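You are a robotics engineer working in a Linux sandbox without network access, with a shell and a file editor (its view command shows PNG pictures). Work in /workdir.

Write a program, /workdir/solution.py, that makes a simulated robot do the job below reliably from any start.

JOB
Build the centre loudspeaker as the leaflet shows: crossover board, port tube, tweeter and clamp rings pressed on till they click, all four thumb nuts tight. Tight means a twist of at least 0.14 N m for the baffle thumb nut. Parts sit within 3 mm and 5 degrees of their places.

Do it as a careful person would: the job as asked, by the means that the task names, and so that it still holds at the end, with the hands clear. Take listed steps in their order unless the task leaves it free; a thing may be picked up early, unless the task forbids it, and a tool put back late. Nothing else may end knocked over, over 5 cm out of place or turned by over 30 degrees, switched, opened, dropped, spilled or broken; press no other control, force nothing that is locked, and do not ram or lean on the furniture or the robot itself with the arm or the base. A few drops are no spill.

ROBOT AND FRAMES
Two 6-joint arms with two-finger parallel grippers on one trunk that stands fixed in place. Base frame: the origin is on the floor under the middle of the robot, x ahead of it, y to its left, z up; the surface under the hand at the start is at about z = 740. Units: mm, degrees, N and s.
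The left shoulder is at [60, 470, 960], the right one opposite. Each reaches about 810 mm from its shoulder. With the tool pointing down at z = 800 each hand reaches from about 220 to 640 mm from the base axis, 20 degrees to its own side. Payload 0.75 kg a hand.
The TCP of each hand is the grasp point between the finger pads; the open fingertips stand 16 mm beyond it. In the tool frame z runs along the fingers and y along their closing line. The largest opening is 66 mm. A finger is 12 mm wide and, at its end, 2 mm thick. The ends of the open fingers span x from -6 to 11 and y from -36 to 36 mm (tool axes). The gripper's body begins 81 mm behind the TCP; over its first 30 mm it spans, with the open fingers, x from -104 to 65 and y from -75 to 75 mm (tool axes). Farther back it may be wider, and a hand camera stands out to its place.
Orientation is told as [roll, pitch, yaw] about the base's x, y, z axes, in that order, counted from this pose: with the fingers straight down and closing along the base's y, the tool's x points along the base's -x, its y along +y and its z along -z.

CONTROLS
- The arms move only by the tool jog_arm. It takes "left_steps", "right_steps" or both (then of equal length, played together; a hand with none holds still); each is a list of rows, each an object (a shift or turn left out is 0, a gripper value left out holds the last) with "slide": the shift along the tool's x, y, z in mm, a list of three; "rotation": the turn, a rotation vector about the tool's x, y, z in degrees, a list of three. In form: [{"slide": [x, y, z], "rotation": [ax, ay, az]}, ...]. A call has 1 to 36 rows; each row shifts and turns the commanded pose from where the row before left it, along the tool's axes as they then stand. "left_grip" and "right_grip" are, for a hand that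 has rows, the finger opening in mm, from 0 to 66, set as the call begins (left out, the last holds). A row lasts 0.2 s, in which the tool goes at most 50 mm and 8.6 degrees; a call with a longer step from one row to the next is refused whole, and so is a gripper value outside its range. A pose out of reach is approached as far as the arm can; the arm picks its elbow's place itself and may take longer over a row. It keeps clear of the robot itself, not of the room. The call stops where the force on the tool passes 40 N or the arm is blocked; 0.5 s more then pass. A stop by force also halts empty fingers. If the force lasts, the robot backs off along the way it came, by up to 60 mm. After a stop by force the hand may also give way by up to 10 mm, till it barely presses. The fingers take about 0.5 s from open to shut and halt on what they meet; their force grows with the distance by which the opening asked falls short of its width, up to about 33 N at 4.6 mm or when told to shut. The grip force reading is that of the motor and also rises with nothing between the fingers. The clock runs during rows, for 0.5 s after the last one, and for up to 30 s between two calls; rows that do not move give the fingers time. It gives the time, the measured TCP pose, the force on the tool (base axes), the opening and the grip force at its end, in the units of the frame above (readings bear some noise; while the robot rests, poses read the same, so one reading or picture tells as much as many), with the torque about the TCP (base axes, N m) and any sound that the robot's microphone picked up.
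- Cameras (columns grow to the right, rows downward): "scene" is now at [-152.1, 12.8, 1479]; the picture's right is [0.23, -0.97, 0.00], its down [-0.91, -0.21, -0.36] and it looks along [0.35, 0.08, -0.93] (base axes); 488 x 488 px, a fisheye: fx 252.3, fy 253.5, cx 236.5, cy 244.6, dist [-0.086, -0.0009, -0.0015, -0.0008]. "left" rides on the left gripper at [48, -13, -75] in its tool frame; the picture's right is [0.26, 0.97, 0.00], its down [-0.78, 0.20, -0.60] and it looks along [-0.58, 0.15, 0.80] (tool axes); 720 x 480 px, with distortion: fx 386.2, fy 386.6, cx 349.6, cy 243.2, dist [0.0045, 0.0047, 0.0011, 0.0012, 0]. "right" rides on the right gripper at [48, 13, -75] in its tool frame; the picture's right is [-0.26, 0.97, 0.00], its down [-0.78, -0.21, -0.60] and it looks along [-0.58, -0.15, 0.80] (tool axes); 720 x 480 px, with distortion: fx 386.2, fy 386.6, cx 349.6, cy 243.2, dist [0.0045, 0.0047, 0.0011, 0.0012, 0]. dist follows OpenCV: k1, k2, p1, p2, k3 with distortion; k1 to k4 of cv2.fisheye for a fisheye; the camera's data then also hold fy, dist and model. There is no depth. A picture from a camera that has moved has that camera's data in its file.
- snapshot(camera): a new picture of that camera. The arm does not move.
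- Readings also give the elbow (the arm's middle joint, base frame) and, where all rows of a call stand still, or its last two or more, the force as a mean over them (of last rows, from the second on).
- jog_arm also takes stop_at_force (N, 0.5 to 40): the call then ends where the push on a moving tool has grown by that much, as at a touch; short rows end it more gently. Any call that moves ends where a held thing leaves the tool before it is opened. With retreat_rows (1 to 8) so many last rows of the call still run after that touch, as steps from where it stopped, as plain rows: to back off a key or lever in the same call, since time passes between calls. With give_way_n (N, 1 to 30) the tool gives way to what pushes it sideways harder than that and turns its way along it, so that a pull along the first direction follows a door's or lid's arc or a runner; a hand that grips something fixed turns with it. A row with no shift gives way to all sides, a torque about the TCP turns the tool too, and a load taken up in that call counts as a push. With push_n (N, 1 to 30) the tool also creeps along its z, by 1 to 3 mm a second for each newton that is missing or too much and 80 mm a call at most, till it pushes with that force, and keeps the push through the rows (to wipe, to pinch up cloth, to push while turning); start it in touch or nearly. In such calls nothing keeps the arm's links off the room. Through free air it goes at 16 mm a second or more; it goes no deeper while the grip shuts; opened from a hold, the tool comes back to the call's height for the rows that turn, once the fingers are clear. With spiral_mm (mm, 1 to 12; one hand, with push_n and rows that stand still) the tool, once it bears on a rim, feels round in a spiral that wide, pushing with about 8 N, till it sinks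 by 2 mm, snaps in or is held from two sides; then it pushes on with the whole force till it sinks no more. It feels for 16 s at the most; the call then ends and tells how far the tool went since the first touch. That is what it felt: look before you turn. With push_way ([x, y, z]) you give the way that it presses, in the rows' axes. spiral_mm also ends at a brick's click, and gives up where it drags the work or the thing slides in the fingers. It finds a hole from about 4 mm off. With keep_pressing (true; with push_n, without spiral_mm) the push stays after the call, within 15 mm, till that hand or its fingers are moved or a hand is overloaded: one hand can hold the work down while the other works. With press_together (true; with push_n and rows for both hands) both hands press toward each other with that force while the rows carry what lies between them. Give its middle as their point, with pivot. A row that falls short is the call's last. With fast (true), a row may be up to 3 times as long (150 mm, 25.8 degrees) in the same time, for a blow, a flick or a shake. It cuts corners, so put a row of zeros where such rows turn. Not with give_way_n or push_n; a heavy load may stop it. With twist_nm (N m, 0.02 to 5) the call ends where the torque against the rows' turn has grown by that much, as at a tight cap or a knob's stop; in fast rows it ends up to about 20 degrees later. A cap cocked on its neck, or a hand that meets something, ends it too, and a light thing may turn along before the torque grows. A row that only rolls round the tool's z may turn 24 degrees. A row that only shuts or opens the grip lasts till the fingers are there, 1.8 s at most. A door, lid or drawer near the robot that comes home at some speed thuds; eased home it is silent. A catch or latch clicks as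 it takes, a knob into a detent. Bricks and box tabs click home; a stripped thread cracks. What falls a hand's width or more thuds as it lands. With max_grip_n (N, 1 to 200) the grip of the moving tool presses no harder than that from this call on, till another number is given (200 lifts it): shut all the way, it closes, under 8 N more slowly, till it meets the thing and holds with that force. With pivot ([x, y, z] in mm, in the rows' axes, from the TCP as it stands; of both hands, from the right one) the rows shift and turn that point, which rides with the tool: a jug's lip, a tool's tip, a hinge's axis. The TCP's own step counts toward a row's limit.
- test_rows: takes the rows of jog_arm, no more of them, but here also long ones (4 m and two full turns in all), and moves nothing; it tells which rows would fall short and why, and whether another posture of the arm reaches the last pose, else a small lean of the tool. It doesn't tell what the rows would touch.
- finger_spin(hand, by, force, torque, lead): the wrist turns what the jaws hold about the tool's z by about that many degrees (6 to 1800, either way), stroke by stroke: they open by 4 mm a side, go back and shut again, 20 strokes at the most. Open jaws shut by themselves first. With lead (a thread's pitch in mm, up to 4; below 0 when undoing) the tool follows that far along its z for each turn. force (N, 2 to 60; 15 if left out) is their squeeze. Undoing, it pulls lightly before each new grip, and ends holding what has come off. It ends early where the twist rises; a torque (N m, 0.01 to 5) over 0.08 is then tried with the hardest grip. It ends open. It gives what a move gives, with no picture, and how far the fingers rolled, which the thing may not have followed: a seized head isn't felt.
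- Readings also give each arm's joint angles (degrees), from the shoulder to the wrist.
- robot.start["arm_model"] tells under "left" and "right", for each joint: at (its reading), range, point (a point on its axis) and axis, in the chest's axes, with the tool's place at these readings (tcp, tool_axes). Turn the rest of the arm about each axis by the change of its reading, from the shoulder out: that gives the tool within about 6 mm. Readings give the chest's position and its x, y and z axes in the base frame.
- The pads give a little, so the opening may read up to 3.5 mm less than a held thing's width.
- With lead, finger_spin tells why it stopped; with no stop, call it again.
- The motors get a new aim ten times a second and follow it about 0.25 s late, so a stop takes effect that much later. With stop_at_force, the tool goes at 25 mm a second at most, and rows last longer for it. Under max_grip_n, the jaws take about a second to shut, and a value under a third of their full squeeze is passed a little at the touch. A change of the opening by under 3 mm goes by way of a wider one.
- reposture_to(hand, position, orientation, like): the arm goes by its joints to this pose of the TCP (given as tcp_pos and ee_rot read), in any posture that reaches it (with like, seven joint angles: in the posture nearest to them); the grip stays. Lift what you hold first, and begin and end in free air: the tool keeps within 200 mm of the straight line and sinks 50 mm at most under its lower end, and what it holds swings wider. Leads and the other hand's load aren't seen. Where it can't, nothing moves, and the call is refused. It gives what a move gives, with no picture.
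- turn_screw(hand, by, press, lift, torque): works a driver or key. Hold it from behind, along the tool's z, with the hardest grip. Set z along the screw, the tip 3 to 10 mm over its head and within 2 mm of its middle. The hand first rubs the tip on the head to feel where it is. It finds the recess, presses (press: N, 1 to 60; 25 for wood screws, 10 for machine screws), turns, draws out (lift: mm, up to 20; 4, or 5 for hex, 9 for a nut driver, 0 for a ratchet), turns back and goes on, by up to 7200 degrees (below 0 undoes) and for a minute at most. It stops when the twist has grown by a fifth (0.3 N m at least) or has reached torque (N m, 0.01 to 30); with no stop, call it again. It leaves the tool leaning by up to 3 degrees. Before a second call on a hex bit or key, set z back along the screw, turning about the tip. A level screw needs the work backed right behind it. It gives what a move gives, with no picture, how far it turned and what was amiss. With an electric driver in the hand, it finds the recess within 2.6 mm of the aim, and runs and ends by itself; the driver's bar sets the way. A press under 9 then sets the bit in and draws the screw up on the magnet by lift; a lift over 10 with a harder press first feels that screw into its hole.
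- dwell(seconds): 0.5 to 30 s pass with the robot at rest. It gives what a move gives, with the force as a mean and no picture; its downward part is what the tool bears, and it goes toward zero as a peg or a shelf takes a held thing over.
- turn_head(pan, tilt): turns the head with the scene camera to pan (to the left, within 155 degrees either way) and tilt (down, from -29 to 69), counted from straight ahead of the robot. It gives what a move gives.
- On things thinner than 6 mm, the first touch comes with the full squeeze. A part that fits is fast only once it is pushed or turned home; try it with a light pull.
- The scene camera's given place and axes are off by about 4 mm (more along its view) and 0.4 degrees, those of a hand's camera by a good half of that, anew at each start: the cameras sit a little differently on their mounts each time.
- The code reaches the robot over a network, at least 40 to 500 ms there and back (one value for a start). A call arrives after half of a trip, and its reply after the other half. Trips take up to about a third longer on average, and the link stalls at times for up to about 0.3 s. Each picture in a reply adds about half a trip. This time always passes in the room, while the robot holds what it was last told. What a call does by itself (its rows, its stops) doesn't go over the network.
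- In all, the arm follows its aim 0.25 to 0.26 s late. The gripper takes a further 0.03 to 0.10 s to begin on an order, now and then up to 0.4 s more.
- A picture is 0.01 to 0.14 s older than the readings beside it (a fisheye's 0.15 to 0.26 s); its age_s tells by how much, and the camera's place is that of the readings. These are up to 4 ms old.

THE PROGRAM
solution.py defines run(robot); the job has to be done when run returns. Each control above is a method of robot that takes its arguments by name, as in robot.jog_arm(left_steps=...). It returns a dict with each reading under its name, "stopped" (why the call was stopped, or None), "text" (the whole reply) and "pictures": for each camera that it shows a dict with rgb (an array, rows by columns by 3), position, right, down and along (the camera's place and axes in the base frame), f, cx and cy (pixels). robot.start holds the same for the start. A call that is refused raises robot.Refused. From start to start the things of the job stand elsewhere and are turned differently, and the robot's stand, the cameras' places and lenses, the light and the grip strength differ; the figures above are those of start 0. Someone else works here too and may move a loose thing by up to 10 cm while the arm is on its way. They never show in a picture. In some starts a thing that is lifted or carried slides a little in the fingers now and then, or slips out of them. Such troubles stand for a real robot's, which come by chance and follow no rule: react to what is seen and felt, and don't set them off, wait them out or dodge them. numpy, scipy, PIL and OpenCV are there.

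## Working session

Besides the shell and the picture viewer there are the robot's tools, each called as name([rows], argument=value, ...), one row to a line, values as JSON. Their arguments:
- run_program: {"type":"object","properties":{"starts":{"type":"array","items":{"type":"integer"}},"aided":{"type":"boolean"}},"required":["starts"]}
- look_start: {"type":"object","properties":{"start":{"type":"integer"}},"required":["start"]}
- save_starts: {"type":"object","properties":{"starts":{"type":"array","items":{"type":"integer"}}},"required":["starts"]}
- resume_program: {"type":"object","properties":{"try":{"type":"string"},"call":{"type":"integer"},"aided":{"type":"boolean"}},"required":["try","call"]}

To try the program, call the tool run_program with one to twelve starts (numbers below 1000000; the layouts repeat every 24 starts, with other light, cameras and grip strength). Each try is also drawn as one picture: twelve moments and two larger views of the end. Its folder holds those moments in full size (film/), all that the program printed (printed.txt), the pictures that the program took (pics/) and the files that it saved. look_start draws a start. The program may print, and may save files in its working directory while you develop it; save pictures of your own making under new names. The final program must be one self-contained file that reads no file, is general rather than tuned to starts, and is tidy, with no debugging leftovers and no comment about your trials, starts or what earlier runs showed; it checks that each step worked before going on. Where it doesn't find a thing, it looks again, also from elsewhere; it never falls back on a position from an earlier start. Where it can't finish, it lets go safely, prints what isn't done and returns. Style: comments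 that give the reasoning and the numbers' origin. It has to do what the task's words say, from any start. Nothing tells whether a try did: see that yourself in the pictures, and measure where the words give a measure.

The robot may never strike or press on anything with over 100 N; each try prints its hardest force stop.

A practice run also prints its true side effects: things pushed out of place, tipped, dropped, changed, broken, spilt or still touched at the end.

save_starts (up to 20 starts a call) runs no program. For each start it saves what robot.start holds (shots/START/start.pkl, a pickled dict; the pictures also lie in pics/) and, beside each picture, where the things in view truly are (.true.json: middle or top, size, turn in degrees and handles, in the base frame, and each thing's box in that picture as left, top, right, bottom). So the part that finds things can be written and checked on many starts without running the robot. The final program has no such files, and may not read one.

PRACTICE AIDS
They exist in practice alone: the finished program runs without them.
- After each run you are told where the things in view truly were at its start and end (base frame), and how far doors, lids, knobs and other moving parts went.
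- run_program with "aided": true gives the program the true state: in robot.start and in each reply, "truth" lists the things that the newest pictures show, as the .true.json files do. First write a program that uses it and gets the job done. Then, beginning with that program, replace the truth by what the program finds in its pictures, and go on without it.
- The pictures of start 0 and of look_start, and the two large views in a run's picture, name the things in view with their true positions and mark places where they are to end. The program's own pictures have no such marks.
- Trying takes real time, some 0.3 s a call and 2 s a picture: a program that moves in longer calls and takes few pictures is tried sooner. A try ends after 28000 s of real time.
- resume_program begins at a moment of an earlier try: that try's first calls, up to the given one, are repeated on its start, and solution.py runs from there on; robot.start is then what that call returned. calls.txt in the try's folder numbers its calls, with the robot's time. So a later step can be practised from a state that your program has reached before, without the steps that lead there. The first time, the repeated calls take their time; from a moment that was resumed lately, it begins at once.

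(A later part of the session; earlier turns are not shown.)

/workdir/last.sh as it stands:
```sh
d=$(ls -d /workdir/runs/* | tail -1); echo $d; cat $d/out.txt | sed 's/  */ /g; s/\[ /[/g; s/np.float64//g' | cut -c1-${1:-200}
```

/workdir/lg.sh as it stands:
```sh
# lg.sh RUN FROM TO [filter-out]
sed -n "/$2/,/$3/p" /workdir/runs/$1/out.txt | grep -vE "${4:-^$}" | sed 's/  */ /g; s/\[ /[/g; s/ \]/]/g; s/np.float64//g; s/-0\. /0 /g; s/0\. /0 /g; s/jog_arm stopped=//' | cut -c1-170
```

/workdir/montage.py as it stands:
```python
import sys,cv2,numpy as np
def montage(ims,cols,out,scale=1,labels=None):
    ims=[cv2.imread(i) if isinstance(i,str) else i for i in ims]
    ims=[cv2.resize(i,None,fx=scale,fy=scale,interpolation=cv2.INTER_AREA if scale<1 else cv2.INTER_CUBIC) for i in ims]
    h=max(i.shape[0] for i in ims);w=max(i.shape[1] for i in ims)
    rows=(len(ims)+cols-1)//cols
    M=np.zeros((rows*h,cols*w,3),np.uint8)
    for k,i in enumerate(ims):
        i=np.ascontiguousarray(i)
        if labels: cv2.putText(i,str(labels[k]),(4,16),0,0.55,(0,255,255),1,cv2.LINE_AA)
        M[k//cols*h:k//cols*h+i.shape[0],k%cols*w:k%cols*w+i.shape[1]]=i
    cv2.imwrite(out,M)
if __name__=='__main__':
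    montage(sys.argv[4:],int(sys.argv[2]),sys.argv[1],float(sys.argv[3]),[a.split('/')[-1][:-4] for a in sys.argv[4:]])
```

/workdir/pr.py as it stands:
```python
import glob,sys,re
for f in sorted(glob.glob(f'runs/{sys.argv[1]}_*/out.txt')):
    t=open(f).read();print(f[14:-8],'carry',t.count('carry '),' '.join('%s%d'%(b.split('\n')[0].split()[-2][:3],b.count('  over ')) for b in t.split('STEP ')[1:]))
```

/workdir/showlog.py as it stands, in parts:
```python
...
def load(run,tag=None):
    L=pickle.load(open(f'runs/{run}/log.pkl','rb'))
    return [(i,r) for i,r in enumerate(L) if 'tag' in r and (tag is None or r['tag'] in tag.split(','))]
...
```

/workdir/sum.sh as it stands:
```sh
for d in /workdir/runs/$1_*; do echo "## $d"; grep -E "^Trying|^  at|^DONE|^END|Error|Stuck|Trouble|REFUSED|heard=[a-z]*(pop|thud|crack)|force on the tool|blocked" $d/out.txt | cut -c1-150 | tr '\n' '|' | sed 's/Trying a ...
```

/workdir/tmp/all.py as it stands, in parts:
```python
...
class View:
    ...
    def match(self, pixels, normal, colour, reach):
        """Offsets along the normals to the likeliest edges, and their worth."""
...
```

run_program(starts=[0,2,4,6,8,12,18,20], aided=true)

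```text
start 0: the program ran to its end; ended at 1437 s after 719 calls; force stops 0; side effects: none; picture: runs/023_start0/film.png
truly, at the start (base frame, mm): speaker cabinet middle [542.0, 114.0, 788.0], turned -90.0 degrees; window brace middle [547.0, 380.0, 778.0], turned -8.0 degrees; front baffle middle [535.0, 523.0, 762.0], turned -8.0 degrees; felt pad middle [417.0, 183.0, 751.0], turned 44.0 degrees; felt pad middle [382.0, 97.0, 751.0], turned -88.0 degrees; woofer middle [425.0, -230.0, 767.0], turned 107.0 degrees; woofer middle [399.0, -3.0, 761.0], turned -15.0 degrees; crossover board middle [661.0, 81.0, 751.0], turned 106.0 degrees; tweeter middle [742.0, -244.0, 752.0], turned 84.0 degrees; port tube middle [489.0, -138.0, 773.0], turned 170.0 degrees; clamp ring middle [494.0, -405.0, 746.0], turned 12.0 degrees; clamp ring middle [515.0, -200.0, 752.0], turned -90.0 degrees; baffle thumb nut middle [372.0, -370.0, 747.0], turned 165.0 degrees; baffle thumb nut middle [427.0, -294.0, 753.0], turned -58.0 degrees; baffle thumb nut middle [698.0, -331.0, 747.0], turned 52.0 degrees; baffle thumb nut middle [547.0, -146.0, 753.0], turned -5.0 degrees
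truly, at the end (base frame, mm): speaker cabinet middle [376.0, 93.0, 788.0], turned -90.0 degrees; front baffle middle [375.0, 87.0, 819.0], turned -90.0 degrees; felt pad middle [373.0, -9.0, 763.0], turned -90.0 degrees; woofer middle [423.0, -225.0, 767.0], turned 106.0 degrees; woofer middle [415.0, 438.0, 767.0], turned 45.0 degrees; crossover board middle [376.0, 57.0, 765.0], turned -90.0 degrees; tweeter middle [742.0, -244.0, 752.0], turned 84.0 degrees; port tube middle [488.0, -135.0, 773.0], turned 165.0 degrees; clamp ring middle [494.0, -405.0, 746.0], turned 12.0 degrees; clamp ring middle [513.0, -196.0, 752.0], turned -91.0 degrees; baffle thumb nut middle [419.0, -47.0, 831.0], turned 176.0 degrees; baffle thumb nut middle [442.0, 194.0, 747.0], turned -144.0 degrees; baffle thumb nut middle [428.0, 212.0, 834.0], turned -178.0 degrees; speaker panel tray middle [525.0, 448.0, 749.0], turned -98.0 degrees; orange plug middle [400.0, -521.0, 746.0], turned -175.0 degrees; orange plug middle [440.0, -521.0, 746.0], turned -80.0 degrees
solution.py:1286: RuntimeWarning: Mean of empty slice.
  step = self.points[self.brass].mean(0) - self.points[covered].mean(0)
  ret = um.true_divide(

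start 2: the program ran to its end; ended at 1641 s after 918 calls; force stops 0; side effects: none; picture: runs/023_start2/film.png
truly, at the start (base frame, mm): speaker cabinet middle [493.0, -56.0, 788.0], turned -167.0 degrees; window brace middle [520.0, 282.0, 778.0], turned -3.0 degrees; front baffle middle [496.0, 423.0, 762.0], turned -3.0 degrees; felt pad middle [375.0, 104.0, 751.0], turned 69.0 degrees; felt pad middle [424.0, 304.0, 757.0], turned 134.0 degrees; woofer middle [703.0, -340.0, 761.0], turned -170.0 degrees; woofer middle [682.0, -237.0, 761.0], turned 177.0 degrees; crossover board middle [610.0, 98.0, 751.0], turned 146.0 degrees; tweeter middle [442.0, -314.0, 758.0], turned -108.0 degrees; port tube middle [313.0, -190.0, 767.0], turned -163.0 degrees; clamp ring middle [489.0, 127.0, 746.0], turned -153.0 degrees; clamp ring middle [602.0, -490.0, 746.0], turned -42.0 degrees; baffle thumb nut middle [486.0, -258.0, 753.0], turned -96.0 degrees; baffle thumb nut middle [447.0, -461.0, 747.0], turned 126.0 degrees; baffle thumb nut middle [319.0, -301.0, 747.0], turned 72.0 degrees; baffle thumb nut middle [316.0, -346.0, 747.0], turned 99.0 degrees
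truly, at the end (base frame, mm): speaker cabinet middle [343.0, 31.0, 788.0], turned -97.0 degrees; front baffle middle [342.0, 25.0, 819.0], turned -97.0 degrees; woofer middle [703.0, -340.0, 761.0], turned -170.0 degrees; woofer middle [682.0, -237.0, 761.0], turned 177.0 degrees; tweeter middle [442.0, -314.0, 758.0], turned -108.0 degrees; port tube middle [313.0, -190.0, 767.0], turned -163.0 degrees; clamp ring middle [465.0, 242.0, 754.0], turned -133.0 degrees; clamp ring middle [602.0, -490.0, 746.0], turned -42.0 degrees; speaker driver tray middle [470.0, -290.0, 746.0], turned -90.0 degrees; blue gig t-shirt middle [442.0, 749.0, 793.0], its own corners (two of the hem, then the upper outer ends) [[531.0, 719.0, 742.0], [487.0, 737.0, 741.0], [518.0, 809.0, 755.0], [520.0, 787.0, 742.0]], the middle of its top edge [400.0, 748.0, 838.0], 10% lying open; speaker panel tray middle [492.0, 348.0, 749.0], turned -93.0 degrees; speaker leaflet middle [821.0, 59.0, 873.0], turned -100.0 degrees

start 4: the program ran to its end; ended at 710 s after 379 calls; force stops 0; side effects: none; picture: runs/023_start4/film.png
truly, at the start (base frame, mm): speaker cabinet middle [508.0, 146.0, 788.0], turned -88.0 degrees; window brace middle [501.0, 429.0, 778.0], turned -1.0 degrees; front baffle middle [470.0, 570.0, 762.0], turned -1.0 degrees; felt pad middle [355.0, 211.0, 751.0], turned -6.0 degrees; felt pad middle [567.0, 441.0, 757.0], turned 98.0 degrees; woofer middle [631.0, 66.0, 761.0], turned -172.0 degrees; woofer middle [538.0, -221.0, 767.0], turned -113.0 degrees; crossover board middle [627.0, 274.0, 751.0], turned -102.0 degrees; tweeter middle [397.0, 4.0, 752.0], turned -105.0 degrees; port tube middle [381.0, -242.0, 773.0],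 turned -160.0 degrees; clamp ring middle [381.0, -86.0, 752.0], turned 74.0 degrees; clamp ring middle [621.0, -25.0, 746.0], turned 98.0 degrees; baffle thumb nut middle [650.0, 175.0, 747.0], turned -56.0 degrees; baffle thumb nut middle [361.0, 75.0, 747.0], turned 136.0 degrees; baffle thumb nut middle [644.0, -133.0, 747.0], turned 179.0 degrees; speaker driver tray middle [458.0, -168.0, 746.0], turned -92.0 degrees
truly, at the end (base frame, mm): speaker cabinet middle [354.0, 209.0, 788.0], turned -87.0 degrees; window brace middle [352.0, 278.0, 781.0], turned 93.0 degrees; front baffle middle [354.0, 202.0, 819.0], turned -88.0 degrees; woofer middle [631.0, 66.0, 761.0], turned -172.0 degrees; woofer middle [538.0, -221.0, 767.0], turned -113.0 degrees; tweeter middle [329.0, -5.0, 752.0], turned -105.0 degrees; port tube middle [381.0, -242.0, 773.0], turned -160.0 degrees; clamp ring middle [381.0, -86.0, 752.0], turned 74.0 degrees; clamp ring middle [621.0, -25.0, 746.0], turned 98.0 degrees; baffle thumb nut middle [650.0, 175.0, 747.0], turned -56.0 degrees; speaker panel tray middle [470.0, 495.0, 749.0], turned -91.0 degrees; orange plug middle [350.0, -471.0, 746.0], turned -175.0 degrees; orange plug middle [390.0, -471.0, 746.0], turned -80.0 degrees; orange lead middle [370.0, -613.0, 742.0]; red plug middle [424.0, -471.0, 746.0], turned -6.0 degrees; green gig t-shirt middle [706.0, 805.0, 782.0], its own corners (two of the hem, then the upper outer ends) [[676.0, 849.0, 741.0], [603.0, 768.0, 742.0], [731.0, 746.0, 741.0], [629.0, 922.0, 741.0]], the middle of its top edge [716.0, 807.0, 743.0], 13% lying open
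solution.py:1286: RuntimeWarning: Mean of empty slice.
  step = self.points[self.brass].mean(0) - self.points[covered].mean(0)
  ret = um.true_divide(

start 6: the program ran to its end; ended at 1317 s after 717 calls; force stops 0; side effects: sp nut on the floor; picture: runs/023_start6/film.png
truly, at the start (base frame, mm): speaker cabinet middle [504.0, 85.0, 788.0], turned 91.0 degrees; window brace middle [510.0, 334.0, 778.0], turned 1.0 degrees; front baffle middle [475.0, 474.0, 762.0], turned 1.0 degrees; felt pad middle [361.0, 189.0, 751.0], turned 134.0 degrees; felt pad middle [423.0, 349.0, 757.0], turned 121.0 degrees; woofer middle [345.0, 43.0, 761.0], turned -29.0 degrees; woofer middle [309.0, -332.0, 761.0], turned -106.0 degrees; crossover board middle [644.0, 126.0, 751.0], turned -104.0 degrees; tweeter middle [390.0, -423.0, 752.0], turned 4.0 degrees; port tube middle [438.0, -248.0, 773.0], turned 100.0 degrees; clamp ring middle [538.0, -434.0, 746.0], turned 148.0 degrees; clamp ring middle [717.0, -308.0, 746.0], turned -4.0 degrees; baffle thumb nut middle [414.0, 65.0, 747.0], turned 16.0 degrees; baffle thumb nut middle [613.0, -11.0, 747.0], turned -89.0 degrees; baffle thumb nut middle [619.0, -430.0, 747.0], turned 19.0 degrees; baffle thumb nut middle [457.0, -427.0, 747.0], turned -178.0 degrees
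truly, at the end (base frame, mm): speaker cabinet middle [343.0, 63.0, 788.0], turned 90.0 degrees; front baffle middle [344.0, 68.0, 819.0], turned 90.0 degrees; felt pad middle [344.0, 162.0, 760.0], turned 89.0 degrees; felt pad middle [342.0, 34.0, 760.0], turned 90.0 degrees; woofer middle [615.0, 218.0, 761.0], turned 12.0 degrees; woofer middle [309.0, -332.0, 761.0], turned -106.0 degrees; crossover board middle [343.0, 99.0, 765.0], turned 90.0 degrees; tweeter middle [390.0, -423.0, 752.0], turned 4.0 degrees; port tube middle [450.0, -239.0, 773.0], turned 101.0 degrees; baffle thumb nut middle [302.0, 190.0, 833.0], turned -10.0 degrees; speaker driver tray middle [475.0, -208.0, 746.0], turned -90.0 degrees; speaker leaflet middle [825.0, 47.0, 873.0], turned -97.0 degrees; speaker panel tray middle [476.0, 399.0, 749.0], turned -89.0 degrees; blue gig t-shirt middle [442.0, 799.0, 793.0], its own corners (two of the hem, then the upper outer ends) [[532.0, 769.0, 742.0], [487.0, 787.0, 741.0], [518.0, 859.0, 755.0], [520.0, 837.0, 742.0]], the middle of its top edge [400.0, 798.0, 838.0], 10% lying open

start 8: the program ran to its end; ended at 2676 s after 1450 calls; force stops 0; side effects: none; picture: runs/023_start8/film.png
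truly, at the start (base frame, mm): speaker cabinet middle [450.0, 70.0, 788.0], turned -90.0 degrees; window brace middle [462.0, 330.0, 778.0], turned 0.0 degrees; front baffle middle [430.0, 470.0, 762.0], turned 0.0 degrees; felt pad middle [320.0, 330.0, 757.0], turned 0.0 degrees; felt pad middle [607.0, 148.0, 751.0], turned 126.0 degrees; woofer middle [342.0, 105.0, 761.0], turned -114.0 degrees; woofer middle [612.0, -223.0, 761.0], turned -48.0 degrees; crossover board middle [536.0, 370.0, 757.0], turned -95.0 degrees; tweeter middle [336.0, -262.0, 758.0], turned -176.0 degrees; port tube middle [410.0, -208.0, 773.0], turned -171.0 degrees; clamp ring middle [605.0, -136.0, 746.0], turned 86.0 degrees; clamp ring middle [396.0, -398.0, 746.0], turned -92.0 degrees; baffle thumb nut middle [472.0, -95.0, 750.0], turned -170.0 degrees; baffle thumb nut middle [528.0, -85.0, 747.0], turned 18.0 degrees; baffle thumb nut middle [520.0, -197.0, 753.0], turned -129.0 degrees; speaker driver tray middle [420.0, -240.0, 746.0], turned -90.0 degrees
truly, at the end (base frame, mm): speaker cabinet middle [248.0, 84.0, 788.0], turned -88.0 degrees; front baffle middle [247.0, 77.0, 819.0], turned -89.0 degrees; woofer middle [246.0, 123.0, 811.0], turned -144.0 degrees; woofer middle [249.0, 3.0, 811.0], turned 25.0 degrees; tweeter middle [248.0, 63.0, 821.0], turned -129.0 degrees; port tube middle [245.0, 181.0, 806.0], turned -167.0 degrees; clamp ring middle [246.0, 123.0, 830.0], turned 110.0 degrees; clamp ring middle [249.0, 3.0, 830.0], turned -76.0 degrees; baffle thumb nut middle [288.0, 213.0, 831.0], turned -79.0 degrees; baffle thumb nut middle [295.0, -55.0, 831.0], turned -60.0 degrees; orange plug middle [300.0, -571.0, 746.0], turned -175.0 degrees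; orange plug middle [340.0, -571.0, 746.0], turned -80.0 degrees; red plug middle [374.0, -571.0, 746.0], turned -6.0 degrees; red plug middle [414.0, -571.0, 746.0], turned -144.0 degrees; yellow plug middle [448.0, -571.0, 746.0], turned -175.0 degrees; orange lead middle [320.0, -713.0, 742.0]

start 12: the program ran to its end; ended at 2399 s after 1021 calls; force stops 0; side effects: none; picture: runs/023_start12/film.png
truly, at the start (base frame, mm): speaker cabinet middle [450.0, 20.0, 788.0], turned -90.0 degrees; window brace middle [441.0, 286.0, 778.0], turned -2.0 degrees; front baffle middle [414.0, 427.0, 762.0], turned -2.0 degrees; felt pad middle [326.0, 134.0, 751.0], turned -57.0 degrees; felt pad middle [581.0, 132.0, 751.0], turned -54.0 degrees; woofer middle [295.0, 37.0, 761.0], turned 128.0 degrees; woofer middle [362.0, -374.0, 767.0], turned 121.0 degrees; crossover board middle [509.0, 284.0, 757.0], turned -92.0 degrees; tweeter middle [419.0, -289.0, 758.0], turned 31.0 degrees; port tube middle [343.0, -260.0, 773.0], turned -103.0 degrees; clamp ring middle [614.0, -91.0, 746.0], turned 172.0 degrees; clamp ring middle [507.0, -479.0, 746.0], turned -3.0 degrees; baffle thumb nut middle [552.0, 54.0, 747.0], turned -31.0 degrees; baffle thumb nut middle [595.0, -202.0, 747.0], turned -112.0 degrees; baffle thumb nut middle [575.0, -348.0, 750.0], turned 106.0 degrees; baffle thumb nut middle [279.0, -483.0, 747.0], turned 42.0 degrees
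truly, at the end (base frame, mm): speaker cabinet middle [305.0, -19.0, 788.0], turned -85.0 degrees; front baffle middle [304.0, -24.0, 819.0], turned -85.0 degrees; felt pad middle [304.0, 10.0, 760.0], turned 95.0 degrees; felt pad middle [314.0, -119.0, 760.0], turned 95.0 degrees; woofer middle [299.0, 333.0, 767.0], turned 168.0 degrees; woofer middle [364.0, -379.0, 767.0], turned 122.0 degrees; tweeter middle [419.0, -293.0, 758.0], turned 33.0 degrees; port tube middle [342.0, -266.0, 773.0], turned -102.0 degrees; clamp ring middle [614.0, -91.0, 746.0], turned 172.0 degrees; clamp ring middle [507.0, -479.0, 746.0], turned -3.0 degrees; baffle thumb nut middle [360.0, -154.0, 831.0], turned 59.0 degrees; baffle thumb nut middle [337.0, 113.0, 831.0], turned 130.0 degrees; speaker driver tray middle [420.0, -294.0, 746.0], turned -89.0 degrees; blue gig t-shirt middle [392.0, 749.0, 793.0], its own corners (two of the hem, then the upper outer ends) [[482.0, 719.0, 742.0], [437.0, 737.0, 741.0], [468.0, 809.0, 755.0], [470.0, 787.0, 742.0]], the middle of its top edge [350.0, 748.0, 838.0], 10% lying open; speaker panel tray middle [412.0, 352.0, 749.0], turned -92.0 degrees

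start 18: the program ran to its end; ended at 1981 s after 1075 calls; force stops 0; side effects: none; picture: runs/023_start18/film.png
truly, at the start (base frame, mm): speaker cabinet middle [546.0, -36.0, 788.0], turned -9.0 degrees; window brace middle [562.0, 280.0, 778.0], turned 0.0 degrees; front baffle middle [530.0, 420.0, 762.0], turned 0.0 degrees; felt pad middle [420.0, 280.0, 757.0], turned 0.0 degrees; felt pad middle [419.0, 130.0, 751.0], turned -43.0 degrees; woofer middle [605.0, -212.0, 767.0], turned -90.0 degrees; woofer middle [362.0, -376.0, 761.0], turned -49.0 degrees; crossover board middle [646.0, 117.0, 751.0], turned -9.0 degrees; tweeter middle [678.0, -330.0, 752.0], turned -28.0 degrees; port tube middle [691.0, -474.0, 767.0], turned 118.0 degrees; clamp ring middle [515.0, -212.0, 752.0], turned -90.0 degrees; clamp ring middle [515.0, -300.0, 752.0], turned -90.0 degrees; baffle thumb nut middle [469.0, -474.0, 747.0], turned -119.0 degrees; baffle thumb nut middle [445.0, -220.0, 753.0], turned 175.0 degrees; baffle thumb nut middle [617.0, -401.0, 753.0], turned -180.0 degrees; speaker driver tray middle [520.0, -290.0, 746.0], turned -90.0 degrees
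truly, at the end (base frame, mm): speaker cabinet middle [404.0, 67.0, 788.0], turned -94.0 degrees; window brace middle [409.0, 136.0, 781.0], turned 86.0 degrees; front baffle middle [403.0, 62.0, 819.0], turned -94.0 degrees; felt pad middle [399.0, -35.0, 760.0], turned -94.0 degrees; woofer middle [691.0, -227.0, 767.0], turned -113.0 degrees; woofer middle [362.0, -376.0, 761.0], turned -49.0 degrees; crossover board middle [402.0, 31.0, 765.0], turned -93.0 degrees; tweeter middle [401.0, 45.0, 831.0], turned 61.0 degrees; port tube middle [691.0, -474.0, 767.0], turned 118.0 degrees; clamp ring middle [614.0, -184.0, 752.0], turned -118.0 degrees; clamp ring middle [573.0, -261.0, 752.0], turned -118.0 degrees; baffle thumb nut middle [439.0, -76.0, 831.0], turned -100.0 degrees; baffle thumb nut middle [368.0, 197.0, 831.0], turned -175.0 degrees; baffle thumb nut middle [351.0, -70.0, 831.0], turned 141.0 degrees; speaker driver tray middle [580.0, -257.0, 746.0], turned -117.0 degrees; blue gig t-shirt middle [492.0, 749.0, 793.0], its own corners (two of the hem, then the upper outer ends) [[582.0, 719.0, 742.0], [537.0, 737.0, 741.0], [568.0, 809.0, 755.0], [570.0, 787.0, 742.0]], the middle of its top edge [450.0, 748.0, 838.0], 10% lying open

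start 20: the program ran to its end; ended at 1476 s after 707 calls; force stops 0; side effects: none; picture: runs/023_start20/film.png
truly, at the start (base frame, mm): speaker cabinet middle [450.0, 20.0, 788.0], turned -90.0 degrees; window brace middle [462.0, 280.0, 778.0], turned 0.0 degrees; front baffle middle [430.0, 420.0, 762.0], turned 0.0 degrees; felt pad middle [333.0, 103.0, 751.0], turned 39.0 degrees; felt pad middle [527.0, 279.0, 757.0], turned -113.0 degrees; woofer middle [420.0, -193.0, 767.0], turned -85.0 degrees; woofer middle [336.0, -100.0, 761.0], turned -60.0 degrees; crossover board middle [625.0, 278.0, 751.0], turned -179.0 degrees; tweeter middle [635.0, -429.0, 752.0], turned 28.0 degrees; port tube middle [373.0, -318.0, 773.0], turned -58.0 degrees; clamp ring middle [470.0, -486.0, 746.0], turned -26.0 degrees; clamp ring middle [571.0, -75.0, 746.0], turned -44.0 degrees; baffle thumb nut middle [593.0, 45.0, 747.0], turned 148.0 degrees; baffle thumb nut middle [638.0, -263.0, 747.0], turned 27.0 degrees; baffle thumb nut middle [575.0, -301.0, 747.0], turned 25.0 degrees; speaker driver tray middle [420.0, -290.0, 746.0], turned -90.0 degrees
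truly, at the end (base frame, mm): speaker cabinet middle [339.0, 34.0, 788.0], turned -89.0 degrees; front baffle middle [339.0, 29.0, 819.0], turned -89.0 degrees; felt pad middle [339.0, 62.0, 760.0], turned -89.0 degrees; woofer middle [420.0, -193.0, 767.0], turned -85.0 degrees; woofer middle [333.0, -225.0, 767.0], turned -80.0 degrees; crossover board middle [340.0, -2.0, 765.0], turned -89.0 degrees; tweeter middle [635.0, -429.0, 752.0], turned 28.0 degrees; port tube middle [373.0, -318.0, 773.0], turned -59.0 degrees; clamp ring middle [470.0, -486.0, 746.0], turned -26.0 degrees; clamp ring middle [571.0, -75.0, 746.0], turned -44.0 degrees; baffle thumb nut middle [380.0, 163.0, 831.0], turned 66.0 degrees; speaker panel tray middle [430.0, 345.0, 749.0], turned -90.0 degrees; orange plug middle [300.0, -621.0, 746.0], turned -175.0 degrees; orange plug middle [340.0, -621.0, 746.0], turned -80.0 degrees; red plug middle [374.0, -621.0, 746.0], turned -6.0 degrees; red plug middle [414.0, -621.0, 746.0], turned -144.0 degrees
```

```bash
cd /workdir; python3 pr.py 023; sh sum.sh 023 1000
```

```text
0 carry 7 boa1 bra1 pad1 pad1 baf1 nut1 nut1 nut2
12 carry 7 boa1 bra1 pad1 pad1 baf1 nut2 nut1 nut1 nut0
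18 carry 8 boa1 bra1 pad1 pad1 baf1 nut1 nut1 nut1 nut1 twe1
2 carry 9 boa1 bra1 pad1 pad1 baf1 nut3 nut1 nut1 nut0
20 carry 4 boa1 bra2 pad1 pad1 baf1 nut1 nut1 nut1 nut0
4 carry 3 boa1 bra1 pad1 pad1 baf1 nut1
6 carry 7 boa1 bra1 pad1 pad1 baf1 nut3 nut2
8 carry 13 boa1 bra4 pad1 pad1 baf2 nut1 nut2 nut3 nut1 twe1 tub1 woo1 woo1 rin1 rin1
## /workdir/runs/023_start0
  [626] jog_arm stopped=None heard=thud|the thumb nut is not to be seen in its place. @ 635|the thumb nut did not go all the way in. @ 709|the thumb nut is no longer where it lay. @ 711|    raise ZeroDivisionError(|ZeroDivisionError: Weights sum to zero, can't be normalized|END calls 719 MB 286 real 1382 cpu 136|

STEP thumb nut 585
## /workdir/runs/023_start12
  [459] jog_arm stopped=None heard=thud, thud|the thumb nut is not to be seen in its place. @ 468|the thumb nut is not between the fingers. @ 573|    raise Stuck(f"a {kind.name} is nowhere to be seen")|<run_path>.Stuck: a thumb nut is nowhere to be seen|END calls 1021 MB 362 real 2085 cpu 235|

STEP thumb nut 934
## /workdir/runs/023_start18
the crossover board is no longer where it lay. @ 180|the fingers did not get the thumb nut. @ 693|the fingers do not get round the thumb nut. @ 704|the fingers do not get round the thumb nut. @ 715|the thumb nut slipped out of the fingers. @ 726|the tweeter did not go all the way in. @ 913|the tweeter is no longer where it lay. @ 919|    raise Stuck(f"a {kind.name} is nowhere to be seen")|<run_path>.Stuck: a tweeter is nowhere to be seen|END calls 1075 MB 372 real 1894 cpu 274|

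STEP tweeter 882
## /workdir/runs/023_start2
the thumb nut did not go all the way in. @ 433|the thumb nut is no longer where it lay. @ 435|the thumb nut is not to be seen in its place. @ 496|the cabinet is no longer where it stood. @ 695|    raise Stuck(f"a {kind.name} is nowhere to be seen")|<run_path>.Stuck: a thumb nut is nowhere to be seen|END calls 918 MB 326 real 1599 cpu 180|

STEP thumb nut 827
## /workdir/runs/023_start20
    raise Stuck(f"no hand gets the {kind.name} to its place")|<run_path>.Stuck: no hand gets the thumb nut to its place|END calls 707 MB 386 real 1429 cpu 210|

STEP thumb nut 707
## /workdir/runs/023_start4
the thumb nut is not on its stud. @ 359|    raise ZeroDivisionError(|ZeroDivisionError: Weights sum to zero, can't be normalized|END calls 379 MB 292 real 744 cpu 110|

STEP thumb nut 332
## /workdir/runs/023_start6
the thumb nut did not go all the way in. @ 383|the thumb nut is no longer where it lay. @ 388|  [434] jog_arm stopped=None heard=thud|the thumb nut is not to be seen in its place. @ 444|the thumb nut is no longer where it lay. @ 462|the thumb nut did not go all the way in. @ 589|the thumb nut is no longer where it lay. @ 591|  [661] jog_arm stopped=None heard=thud, thud|the thumb nut did not go all the way in. @ 669|the thumb nut is no longer where it lay. @ 674|the fingers did not get the thumb nut. @ 715|the thumb nut is no longer where it lay. @ 717|    raise Stuck(trouble)|<run_path>.Stuck: the thumb nut is no longer where it lay|END calls 717 MB 294 real 1274 cpu 169|

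STEP thumb nut 558
## /workdir/runs/023_start8
the baffle did not go all the way in. @ 463|the thumb nut did not go all the way in. @ 667|the thumb nut sits askew in the fingers. @ 679|the thumb nut is no longer where it lay. @ 691|the thumb nut is no longer where it lay. @ 705|the thumb nut is not on its stud. @ 872|DONE|END calls 1450 MB 346 real 2360 cpu 264|

STEP clamp ring 1425
```

```bash
cd /workdir; for s in 8 0 4; do echo "## $s"; grep -E "^STEP|  feel" runs/023_start$s/out.txt | sed 's/  */ /g; s/\[ /[/g; s/ \]/]/g' | cut -c1-250 | head -24; done
```

```text
## 8
STEP crossover board 256
STEP window brace 289
 feel 51.7 [3.8 0.4 44.8 0.7 -0.4 -0.] [-2. 2. -0.] 310 
 feel 43.6 [2.7 -2.2 36.6 0.5 -0.2 -0.4] [-1. 0. 8.] 318 
 feel 35.5 [1.1 -1.8 30.4 -0.5 -0.5 1.8] [-9. 10. 10.] 320 
 feel 43.7 [4.2 0.4 23.8 0.1 -0.5 0.1] [-1. -0. 0.] 331 
 feel 21.4 [0.8 -5.1 17.5 0.9 -0.8 -0.2] [-6. -2. 9.] 333 
 feel 27.0 [3.6 -0.8 -19.4 0. -0.2 -0.6] [2. -2. 5.] 345 
STEP felt pad 349
STEP felt pad 378
STEP baffle 432
 feel 4.3 [2. 6.2 1. 0.3 -0.2 -1.4] [7. -6. 7.] 459 
 feel 20.7 [5.1 -11.1 -1.9 0.6 0.1 -0.4] [-2. 4. -1.] 486 
STEP thumb nut 490
STEP thumb nut 635
 feel 10.7 [-1.9 2.3 3.9 0.4 0.6 -0.1] [-6. -8. -2.] 657 
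 feel 11.4 [0.2 0.4 4.4 0.3 0.2 0.3] [-5. -8. -2.] 759 
STEP thumb nut 826
 feel 9.3 [3.1 0. 4.2 0.5 -0.4 0.1] [-1. 0. 4.] 866 
 feel 17.0 [3.3 9.2 10.2 -0.2 -0.1 -0.1] [0. -1. 2.] 954 
STEP thumb nut 1025
 feel 11.1 [-1.6 0.1 1.7 0.4 0.6 0.] [-1. -4. -1.] 1136 
STEP tweeter 1205
STEP port tube 1239
## 0
STEP crossover board 182
 feel 4.8 [-3.2 -7. -0.8 0.3 0.4 -0.1] [-3. 2. 0.] 223 
STEP window brace 227
STEP felt pad 254
STEP felt pad 285
 feel 3.8 [1.7 -0. 1.3 1.2 -1.3 0.8] [15. -13. 10.] 309 
STEP baffle 317
 feel 11.1 [-0.8 -4.7 -0.1 0.5 -0.1 0.4] [0. -1. 2.] 341 
STEP thumb nut 345
STEP thumb nut 487
 feel 12.1 [-3.8 3.5 2.2 1.9 1.1 0.3] [15. 22. 9.] 508 
STEP thumb nut 585
 feel 11.5 [5.1 5.8 4.9 0. -0.8 0.2] [-2. 0. 1.] 625 
 feel 10.9 [4.8 4.8 2.3 0.8 -1.1 -0.1] [-2. 0. -0.] 699 
## 4
STEP crossover board 191
 feel 5.0 [-0.1 1.3 0.1 0.3 -0. -0.2] [2. -1. 4.] 212 
STEP window brace 216
 feel 59.7 [-1.6 -5.3 48.9 0.5 -0.6 -0.2] [-1. 0. 1.] 237 
STEP felt pad 245
STEP felt pad 275
STEP baffle 305
STEP thumb nut 332
 feel 9.6 [2.5 0.7 3.3 0.4 -0.6 -0.] [-2. 1. 2.] 353 
```

```bash
cd /workdir; cat > t48.py <<'EOF'
import pickle,sys,re,glob
for d in sorted(glob.glob('runs/023_*')):
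    L=pickle.load(open(d+'/log.pkl','rb'))['log'];t=open(d+'/out.txt').read()
    steps=[(int(m[2]),m[1].split()[-1]) for m in re.finditer(r'STEP (.*) (\d+)',t)]
    for i,(n,kw,r) in enumerate(L):
        if 'spiral_mm' in kw:
            ex=[l for l in r['text'].split('\n') if not re.match(r'(time|left_|right_|chest|head)',l)]
            print(d[-2:],i,[s for k,s in steps if k<i][-1],'%.0fs'%(r['time']-L[i-1][2]['time']),' '.join(ex)[:170])
EOF
python3 t48.py | head -50
```

```text
t0 223 board 7s left joints allow a turn about the tool's z of: [180.0, -170.0] the left tool went since the first touch: [-7.9, 3.7, -6.0] heard: snap stopped in row 2 (left hand): it s
t0 309 pad 17s left joints allow a turn about the tool's z of: [220.0, -120.0] the left tool went since the first touch: [-1.2, -0.1, -2.8]
t0 341 baffle 8s left joints allow a turn about the tool's z of: [220.0, -130.0] the left tool went since the first touch: [-5.2, 3.2, -11.5] stopped in row 2 (left hand): it sank and bea
t0 508 nut 18s right joints allow a turn about the tool's z of: [170.0, -180.0] the right tool went since the first touch: [2.6, 2.4, -4.0]
t0 625 nut 12s left joints allow a turn about the tool's z of: [170.0, -170.0] the left tool went since the first touch: [2.3, -2.4, -6.9] stopped in row 2 (left hand): it sank and bear
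t0 699 nut 13s left joints allow a turn about the tool's z of: [140.0, -200.0] the left tool went since the first touch: [1.5, -2.0, -8.7] stopped in row 2 (left hand): it sank and bear
12 277 board 5s left joints allow a turn about the tool's z of: [210.0, -140.0] the left tool went since the first touch: [-1.3, 1.3, -5.4] heard: snap stopped in row 2 (left hand): it s
12 434 baffle 7s left joints allow a turn about the tool's z of: [230.0, -110.0] the left tool went since the first touch: [-2.0, 3.8, -20.9] stopped in row 2 (left hand): it sank and bea
12 458 nut 8s left joints allow a turn about the tool's z of: [170.0, -170.0] the left tool went since the first touch: [-1.5, 3.4, -5.4] stopped in row 2 (left hand): it sank and bear
12 530 nut 9s left joints allow a turn about the tool's z of: [160.0, -180.0] the left tool went since the first touch: [-7.1, 3.8, -7.0] stopped in row 2 (left hand): it sank and bear
12 654 nut 17s right joints allow a turn about the tool's z of: [180.0, -170.0] the right tool went since the first touch: [3.6, 2.8, -3.0]
18 228 board 3s left joints allow a turn about the tool's z of: [180.0, -160.0] the left tool went since the first touch: [-0.7, 0.9, -5.3] heard: snap stopped in row 2 (left hand): it s
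18 256 brace 7s left joints allow a turn about the tool's z of: [220.0, -130.0] the left tool went since the first touch: [-1.7, 2.1, -56.8] stopped in row 2 (left hand): it sank and bea
18 347 baffle 10s left joints allow a turn about the tool's z of: [220.0, -120.0] the left tool went since the first touch: [-6.2, -1.2, -22.0] stopped in row 2 (left hand): it sank and be
18 392 nut 3s left joints allow a turn about the tool's z of: [170.0, -170.0] the left tool went since the first touch: [-2.3, 1.0, -5.1] stopped in row 2 (left hand): it sank and bear
18 484 nut 8s right joints allow a turn about the tool's z of: [160.0, -180.0] the right tool went since the first touch: [0.3, -3.1, -9.3] stopped in row 2 (right hand): it sank and b
18 818 nut 8s right joints allow a turn about the tool's z of: [170.0, -170.0] the right tool went since the first touch: [-2.1, -5.7, -6.6] stopped in row 2 (right hand): it sank and 
18 903 tweeter 17s right joints allow a turn about the tool's z of: [20.0, -330.0] the right tool went since the first touch: [0.9, -0.1, -7.1]
t2 377 baffle 6s left joints allow a turn about the tool's z of: [220.0, -120.0] the left tool went since the first touch: [-2.7, 4.6, -21.3] stopped in row 2 (left hand): it sank and bea
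t2 423 nut 14s left joints allow a turn about the tool's z of: [170.0, -170.0] the left tool went since the first touch: [2.7, -2.5, -5.8] stopped in row 2 (left hand): it sank and bear
t2 486 nut 12s left joints allow a turn about the tool's z of: [200.0, -140.0] the left tool went since the first touch: [-12.5, 0.7, -13.4] stopped in row 2 (left hand): it sank and be
t2 560 nut 9s left joints allow a turn about the tool's z of: [110.0, -230.0] the left tool went since the first touch: [2.8, 2.5, -5.8] stopped in row 2 (left hand): it sank and bears
t2 644 nut 13s right joints allow a turn about the tool's z of: [170.0, -180.0] the right tool went since the first touch: [-1.3, -1.6, -7.0] stopped in row 2 (right hand): it sank and 
20 333 brace 17s left joints allow a turn about the tool's z of: [230.0, -110.0] the left tool went since the first touch: [-2.9, -1.0, -1.6]
20 450 baffle 6s left joints allow a turn about the tool's z of: [230.0, -110.0] the left tool went since the first touch: [-4.7, 3.3, -21.3] stopped in row 2 (left hand): it sank and bea
20 474 nut 8s left joints allow a turn about the tool's z of: [170.0, -170.0] the left tool went since the first touch: [-8.8, 1.2, -5.8] stopped in row 2 (left hand): it sank and bear
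20 559 nut 8s right joints allow a turn about the tool's z of: [170.0, -170.0] the right tool went since the first touch: [-3.1, 0.1, -6.2] stopped in row 2 (right hand): it sank and b
t4 212 board 3s left joints allow a turn about the tool's z of: [210.0, -130.0] the left tool went since the first touch: [-0.2, 0.0, -5.1] heard: snap stopped in row 2 (left hand): it s
t4 237 brace 14s left joints allow a turn about the tool's z of: [210.0, -130.0] the left tool went since the first touch: [-5.1, 2.7, -10.8] stopped in row 2 (left hand): it sank and bea
t4 353 nut 12s left joints allow a turn about the tool's z of: [170.0, -170.0] the left tool went since the first touch: [-2.8, -1.0, -6.0] stopped in row 2 (left hand): it sank and bea
t6 231 board 6s left joints allow a turn about the tool's z of: [90.0, -260.0] the left tool went since the first touch: [2.1, 0.0, -6.6] heard: snap stopped in row 2 (left hand): it san
t6 259 brace 6s left joints allow a turn about the tool's z of: [230.0, -110.0] the left tool went since the first touch: [-1.5, 3.5, -13.6] stopped in row 2 (left hand): it sank and bea
t6 261 brace 11s left joints allow a turn about the tool's z of: [230.0, -110.0] the left tool went since the first touch: [-1.5, 1.4, -43.7] stopped in row 2 (left hand): it sank and bea
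t6 348 baffle 11s left joints allow a turn about the tool's z of: [230.0, -120.0] the left tool went since the first touch: [1.8, 3.7, -21.9] stopped in row 2 (left hand): it sank and bear
t6 373 nut 8s right joints allow a turn about the tool's z of: [170.0, -180.0] the right tool went since the first touch: [-1.6, 0.0, -6.1] stopped in row 2 (right hand): it sank and b
t6 498 nut 8s right joints allow a turn about the tool's z of: [280.0, -60.0] the right tool went since the first touch: [-2.7, -7.5, -6.3] stopped in row 2 (right hand): it sank and b
t6 579 nut 13s left joints allow a turn about the tool's z of: [170.0, -170.0] the left tool went since the first touch: [2.7, -2.1, -9.2] stopped in row 2 (left hand): it sank and bear
t6 659 nut 9s left joints allow a turn about the tool's z of: [140.0, -200.0] the left tool went since the first touch: [-8.6, 1.1, -5.2] stopped in row 2 (left hand): it sank and bear
t8 310 brace 8s left joints allow a turn about the tool's z of: [230.0, -110.0] the left tool went since the first touch: [-1.6, 0.4, -6.8] stopped in row 2 (left hand): it sank and bear
t8 318 brace 17s left joints allow a turn about the tool's z of: [230.0, -110.0] the left tool went since the first touch: [-1.7, 0.9, -7.0]
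t8 320 brace 17s left joints allow a turn about the tool's z of: [230.0, -110.0] the left tool went since the first touch: [1.5, 2.8, -5.1]
t8 331 brace 5s left joints allow a turn about the tool's z of: [220.0, -120.0] the left tool went since the first touch: [-0.4, -1.1, -19.6] stopped in row 2 (left hand): it sank and be
t8 333 brace 17s left joints allow a turn about the tool's z of: [220.0, -120.0] the left tool went since the first touch: [-7.8, 4.6, -3.9]
t8 345 brace 12s left hand out of reach, approached as far as the arm can: row 2 (row 2: the arm would meet the robot's body; short by 0.0 mm and 0.0 degrees) left joints allow a turn abo
t8 459 baffle 17s left joints allow a turn about the tool's z of: [230.0, -110.0] the left tool went since the first touch: [4.6, -0.8, -3.1]
t8 486 baffle 15s left joints allow a turn about the tool's z of: [60.0, -280.0] the left tool went since the first touch: [-11.9, -4.1, -22.3] stopped in row 2 (left hand): it sank and be
t8 657 nut 9s right joints allow a turn about the tool's z of: [180.0, -160.0] the right tool went since the first touch: [0.5, -1.4, -6.6] stopped in row 2 (right hand): it sank and b
t8 759 nut 5s right joints allow a turn about the tool's z of: [210.0, -130.0] the right tool went since the first touch: [-0.1, -2.4, -7.1] stopped in row 2 (right hand): it sank and 
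t8 866 nut 8s left joints allow a turn about the tool's z of: [180.0, -170.0] the left tool went since the first touch: [-1.7, -0.9, -5.0] stopped in row 2 (left hand): it sank and bea
t8 954 nut 11s left joints allow a turn about the tool's z of: [140.0, -200.0] the left tool went since the first touch: [3.9, 2.2, -6.8] stopped in row 2 (left hand): it sank and bears
```

```bash
cd /workdir; sh lg.sh 023_start18 "STEP thumb nut 6[0-9][0-9]" "STEP tweeter" "cab |  nut " | head -60; sh lg.sh 023_start18 "STEP tweeter" "at 919" "cab "; sed -n '/find_parts/,/draw_near/p' runs/023_start18/out.txt | grep nut | head
```

```text
STEP thumb nut 680
 watch 0.82 107 [-3.7 -2. -0.1 0.] 683
 watch 0.80 104 [-0.2 0.1 -0.3 0.] 686
 pick thumb nut right lean 0 gap 42.0 miss [-1.4 1.4 0.1] 690
Trying again: the fingers did not get the thumb nut.
 at 693
 watch 0.40 52 [-4.7 12.1 0 -0.] 695
 watch 0.72 94 [-9.1 18. -0.1 -0.] 695
 watch 0.75 97 [0.1 -0.1 -0.3 -0.] 698
 pick thumb nut right lean 0 gap 42.0 miss [-2.2 -0.7 -4.] 702
Trying again: the fingers do not get round the thumb nut.
 at 704
 watch 0.76 99 [1.4 0 0.1 -0.] 706
 watch 0.82 107 [0.1 0.1 -0.1 0.] 709
 pick thumb nut right lean 0 gap 42.0 miss [-0.7 0.1 -4.1] 713
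Trying again: the fingers do not get round the thumb nut.
 at 715
 watch 0.75 97 [1.2 0.1 0 0.] 717
 watch 0.75 97 [0.4 0.1 0 0.] 720
 pick thumb nut right lean 0 gap 42.0 miss [-0.8 0.8 0.1] 724
Trying again: the thumb nut slipped out of the fingers.
 at 726
 close nut [553. -358. 753.] 0.73 ['0.65+0.40', '0.69+0.46', '0.75+0.41', '0.69+0.40'] 738
 close nut [551. -350 753.] 0.76 ['0.65+0.46', '0.71+0.43', '0.72+0.34', '0.68+0.40'] 756
 close nut [553. -358. 753.] 0.75 ['0.63+0.43', '0.68+0.33', '0.76+0.75', '0.68+0.38'] 760
carry thumb nut [552. -356. 756.] 90 -> [455. -373. 752.] 53 760
 watch 0.67 98 [-0.2 -0.3 -0.3 -2.2] 762
 watch 0.73 105 [0.1 0 -0.1 -0.9] 765
 pick thumb nut right lean 20 gap 42.0 miss [-0.3 0.8 0.1] 769
 hold 0.02 0.84 83 gap 18.5 [0.7 -0.1 2. 0.1 0.3 0.3] 772
 hold 0.78 0.78 77 gap 18.5 774
carry thumb nut [450 -372. 756.] 53 -> [450 -372. 746.] 0 779
 watch 0.64 83 [-2.4 2.6 -0.2 -1.6] 781
 watch 0.62 81 [-0.3 0.7 -0.3 -0.2] 784
 pick thumb nut right lean 20 gap 42.0 miss [-1.1 0.1 -0.3] 788
 hold 0.26 0.61 52 gap 18.5 [-0.5 0.6 1.7 0.3 -0.8 0.2] 791
 hold 0.58 0.80 68 gap 18.2 [-0.7 -0.5 4.8 -0.2 4.6 -0.] 793
 watch 0.55 72 [-2.8 -1.5 -0.3 -0.] 800
 watch 0.53 69 [-0.4 -0.5 -0.3 -0.] 803
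 pick thumb nut right lean 0 gap 42.0 miss [1.7 -0.5 1.2] 807
 hold 0.25 0.86 71 gap 18.9 [-1.6 0.1 4.1 -0.2 1.7 0.] 810
 forced [-1.39 -1.43 0.]
 hold 0.84 1.00 84 gap 18.9 [-0.7 -0.1 1.4 -0.1 -0.6 0.] 812
 hold 0.99 0.99 83 gap 18.9 814
 over 4 [0.1 -0.2 15.6 0.1 -0.1 0.1]
 lower 4.0 [-2.8 1.8 10.3 0.5 0.8 0.] [2. 4. 12.] 817
 [818] stopped in row 2 (right hand): it sank and bears again, or is held from two sides; the commanded pose is now t heard=None
 feel 10.3 [2.8 -0.4 3.8 0.3 0.4 0.1] [2. 3. 3.] 818 
 seen 0.88 115 [0.5 0.6 -0.5 -0.3 -0.1 -0.] 822
 [860] stopped in row 24 (right hand): the held thing left the tool; the commanded pose is now the measured one heard=None
 twists [0.1 0.19 0.16 0.17 0.05 0.13 0.29 0.16 0.11 0.02 0.12 0.25] 18.8 878
 TRUE nut [([134.2, 44.9, 91.0], [84.0, 98.0], 0, -6), ([-134.3, 43.2, 91.0], [84.0, 98.0], 0, -148), ([134.4, -43.3, 91.0], [84.0, 98.0], 0, -125)]
== checkpoint nut4 call 882 real 1535
STEP tweeter 882
STEP tweeter 882
 watch 0.18 26 [-2.5 -3. -0.1 0.] 884
 watch 0.87 71 [28.1 -13.1 -0.1 0.] 884
 watch 0.94 133 [0 0.3 -0.8 0.] 887
 pick tweeter right lean 30 gap 60.6 miss [0.7 0.6 0.3] 891
 hold 0.41 1.00 115 gap 38.5 [-0.5 -0.3 -0.3 0 -0.2 0.1] 894
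 forced [-1.96 -0.39 0.]
 hold 1.00 1.00 114 gap 38.5 [0 -0.1 -0.1 0.1 0 0.1] 897
 hold 1.00 1.00 114 gap 38.5 899
 over 4 [0 0.6 19.3 0.1 -0.1 -0.2]
 lower 4.5 [-3.2 2.7 15.6 0.5 1. -0.2] [0 -1. 11.] 902
 feel 15.6 [-3.5 3.9 8.3 0.7 1.2 -1.4] [2. 3. 10.] 903 
 seen 0.36 44 [1.3 -0.1 -1.3 -0.1 0.3 -0.] 907
 seen 0.63 83 [4.4 -2.7 6.9 0.5 4.4 -0.] 907
 seen 0.33 38 [2.3 -1.4 -2. 0.6 1. -0.] 913
 seen 0.59 84 [5.1 -1.4 7.5 2.5 0.5 0.1] 913
 seen 0.41 47 [0.7 -0.4 0 0.2 -0.3 0.] 913
 seen 0.53 61 [2.9 4.2 0.7 1.3 3.6 0.] 913
 seen 0.53 61 [1. -4.6 0.1 1.9 0.3 -0.] 913
 seen 0.54 63 [0 -4.4 0.8 2.1 5. -0.] 913
Trying again: the tweeter did not go all the way in.
 at 913
 watch 0.61 86 [0.4 1. 0.2 -0.] 916
 watch 0.39 55 [-0.1 -0.3 0.1 -0.] 919
 watch 0.39 56 [-0.1 -0.3 0.2 -0.] 919
Trying again: the tweeter is no longer where it lay.
 at 919
  thumb nut        [ 620. -143.  747.] tilt 0 ('err', array([ 2.8, -0.7, -0.3]), 0, 0)
  thumb nut        [ 471. -475.  747.] tilt 0 ('err', array([ 2.2, -0.9, -0.2]), 0, 0)
  thumb nut        [ 448. -221.  753.] tilt 0 ('err', array([ 2.8, -0.7, -0.2]), 0, 0)
  thumb nut        [ 620. -402.  753.] tilt 0 ('err', array([ 3.1, -0.8, -0.2]), 0, 0)
carry thumb nut [ 620. -143.  747.] 0 -> [ 440. -282.  746.] 0 112
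  pick thumb nut right lean 30 gap 42.0 miss [-0.3 -0.1 -0.3] 122
  recheck thumb nut 0.76 205
```

```bash
cd /workdir; sh lg.sh 023_start8 "STEP window" "STEP felt" "cab " | head -70; cat show.py; cat t41.py
```

```text
STEP window brace 289
 watch 0.96 156 [0.4 -0.8 -0.1 0.] 291
 watch 0.92 152 [0.2 0.5 -0.1 -0.1] 294
 pick window brace left lean 0 gap 30 miss [0.1 0.3 -0.7] 298
 hold 0.57 0.89 70 gap 7.0 [1.1 -0.9 1.7 1.2 0.6 0.1] 301
 forced [-1.81 -0.85 0.]
 hold 0.78 0.78 60 gap 7.0 [0.1 -0.2 -0.7 0 0 -0.3] 303
 hold 0.81 0.81 62 gap 7.0 305
 over 4 [0.4 -0.1 69.4 0 0 0.2]
 lower 56.0 [0.3 0.6 58. 0 -0.1 -0.] [2. -4. 7.] 308
 lower 39.7 [5.4 2. 51.7 0.7 -1.4 -0.2] [1. -3. 21.] 309
 [310] stopped in row 2 (left hand): it sank and bears again, or is held from two sides; the commanded pose is now th heard=None
 feel 51.7 [3.8 0.4 44.8 0.7 -0.4 -0.] [-2. 2. -0.] 310 
 hold 0.10 0.78 67 gap 7.1 [2. 2. -1.7 -0.3 2.7 -1.2] 313
 over 4 [0.1 0.6 71. 0 0.1 -0.]
 lower 56.0 [1. 0.9 56.5 -0.1 0.1 -0.1] [1. -3. 6.] 316
 lower 39.7 [3.6 -1. 43.6 0.1 -0.5 -0.4] [0 -4. 14.] 317
 feel 43.6 [2.7 -2.2 36.6 0.5 -0.2 -0.4] [-1. 0 8.] 318 
 lower 23.3 [4.3 -2.1 35.5 0.1 -0.8 -0.5] [-5. 1. 24.] 319
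 feel 35.5 [1.1 -1.8 30.4 -0.5 -0.5 1.8] [-9. 10 10.] 320 
 hold 0.21 0.68 50 gap 4.8 [-4.3 -2.1 -7.4 3. -6.6 -2.3] 323
 over 2.5 [-0.5 -0.9 66.9 -0.2 0.2 0.2]
 lower 56.0 [2.3 0.9 56.6 0.1 -0.2 0.1] [2. -2. 5.] 329
 lower 39.7 [3. 0.5 43.7 0 -0.3 0.2] [0 -4. 8.] 330
 [331] stopped in row 2 (left hand): it sank and bears again, or is held from two sides; the commanded pose is now th heard=None
 feel 43.7 [4.2 0.4 23.8 0.1 -0.5 0.1] [-1. 0 0.] 331 
 lower 7.0 [6.2 2.5 21.4 0.7 -1.3 0.2] [4. -6. 24.] 332
 feel 21.4 [0.8 -5.1 17.5 0.9 -0.8 -0.2] [-6. -2. 9.] 333 
 hold 0.17 0.67 39 gap 4.3 [23. 3.1 10.4 -5.4 33.9 6.1] 336
 over 2.5 [-1.6 -0.2 66.5 -0.3 0.4 0.]
 lower 56.0 [0.5 0.9 56.1 0 -0.1 0.2] [0 -2. 6.] 342
 lower 39.7 [1.4 1.1 39.7 -0.1 -0.1 0.2] [1. -4. 6.] 343
 lower 23.3 [3. 3.7 27. 0.5 -0.4 0.1] [3. -4. 8.] 344
 feel 27.0 [3.6 -0.8 -19.4 0 -0.2 -0.6] [2. -2. 5.] 345 
 seen 0.62 70 [1.2 0.1 0.3 -0.2 0.5 1.7] 349
 TRUE brace [([-72.0, -8.3, 54.0], [9.0, 100.0], 90, 179)]
== checkpoint brace1 call 349 real 842
STEP felt pad 349
"""show.py RUN cols scale n... (a-b ranges; suffix c: crop round fit, r: raw)"""
import sys,cv2,numpy as np,os
from replay import loadrun
from montage import montage
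L=loadrun(sys.argv[1]);ims=[];lab=[]
for a in sys.argv[4:]:
    mode=a.lstrip('0123456789-');r=[int(x) for x in a[:len(a)-len(mode)].split('-')]
    for n in range(r[0],min(r[-1]+1,len(L['log']))):
        for p in L['log'][n][2].get('pictures',{}).values():
            im=cv2.imread(p['file']);F=[f for f in L['fits'] if f[0]==n];A=np.array([[1.,0,0],[0,1,0]]);size=im.shape[1::-1]
            if 'c' in mode: A=np.array([[2.,0,-360],[0,2,-60]]);size=(680,640)
            im=cv2.warpAffine(im,A,size,flags=cv2.INTER_CUBIC)
            if 'g' in mode: im=(255*(im/255)**.55).astype(np.uint8)
            for k,f in enumerate(F*('r' not in mode)):
                for q in f[1].astype(float)@A[:,:2]+A[:,2]: cv2.circle(im,tuple((q*16).astype(int).tolist()),16,[(255,255,0),(255,0,255),(0,255,0),(0,0,255)][k%4],-1,cv2.LINE_AA,4)
            ims.append(im);lab.append('%d '%n+' '.join('%.2f'%f[2] for f in F[:5]))
if os.path.exists('tmp/m.png'): os.remove('tmp/m.png')
montage(ims,int(sys.argv[2]),'tmp/m.png',float(sys.argv[3]),lab);print(len(ims))
from dev import *
L=pickle.load(open(f'runs/{sys.argv[1]}/log.pkl','rb'))
for n in range(int(sys.argv[2]),int(sys.argv[3])):
    name,k,r=L['log'][n]
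    if name=='snapshot':
        print(n,'snap',[(t['name'][-6:],t['centre'],t['yaw'],t['tilt']) for t in r.get('truth') or [] if any(w in t['name'] for w in sys.argv[4].split(','))]);continue
    s='left' if 'left_steps' in k else 'right'
    print(n,len(k[s+'_steps']),k.get(s+'_grip'),r[s+'_tcp_pos'],r[s+'_ee_rot'],r[s+'_force'],r[s+'_finger_gap'],np.round(inverse(s,read_pose(s,r))),(r['stopped'] or '')[:30])
```

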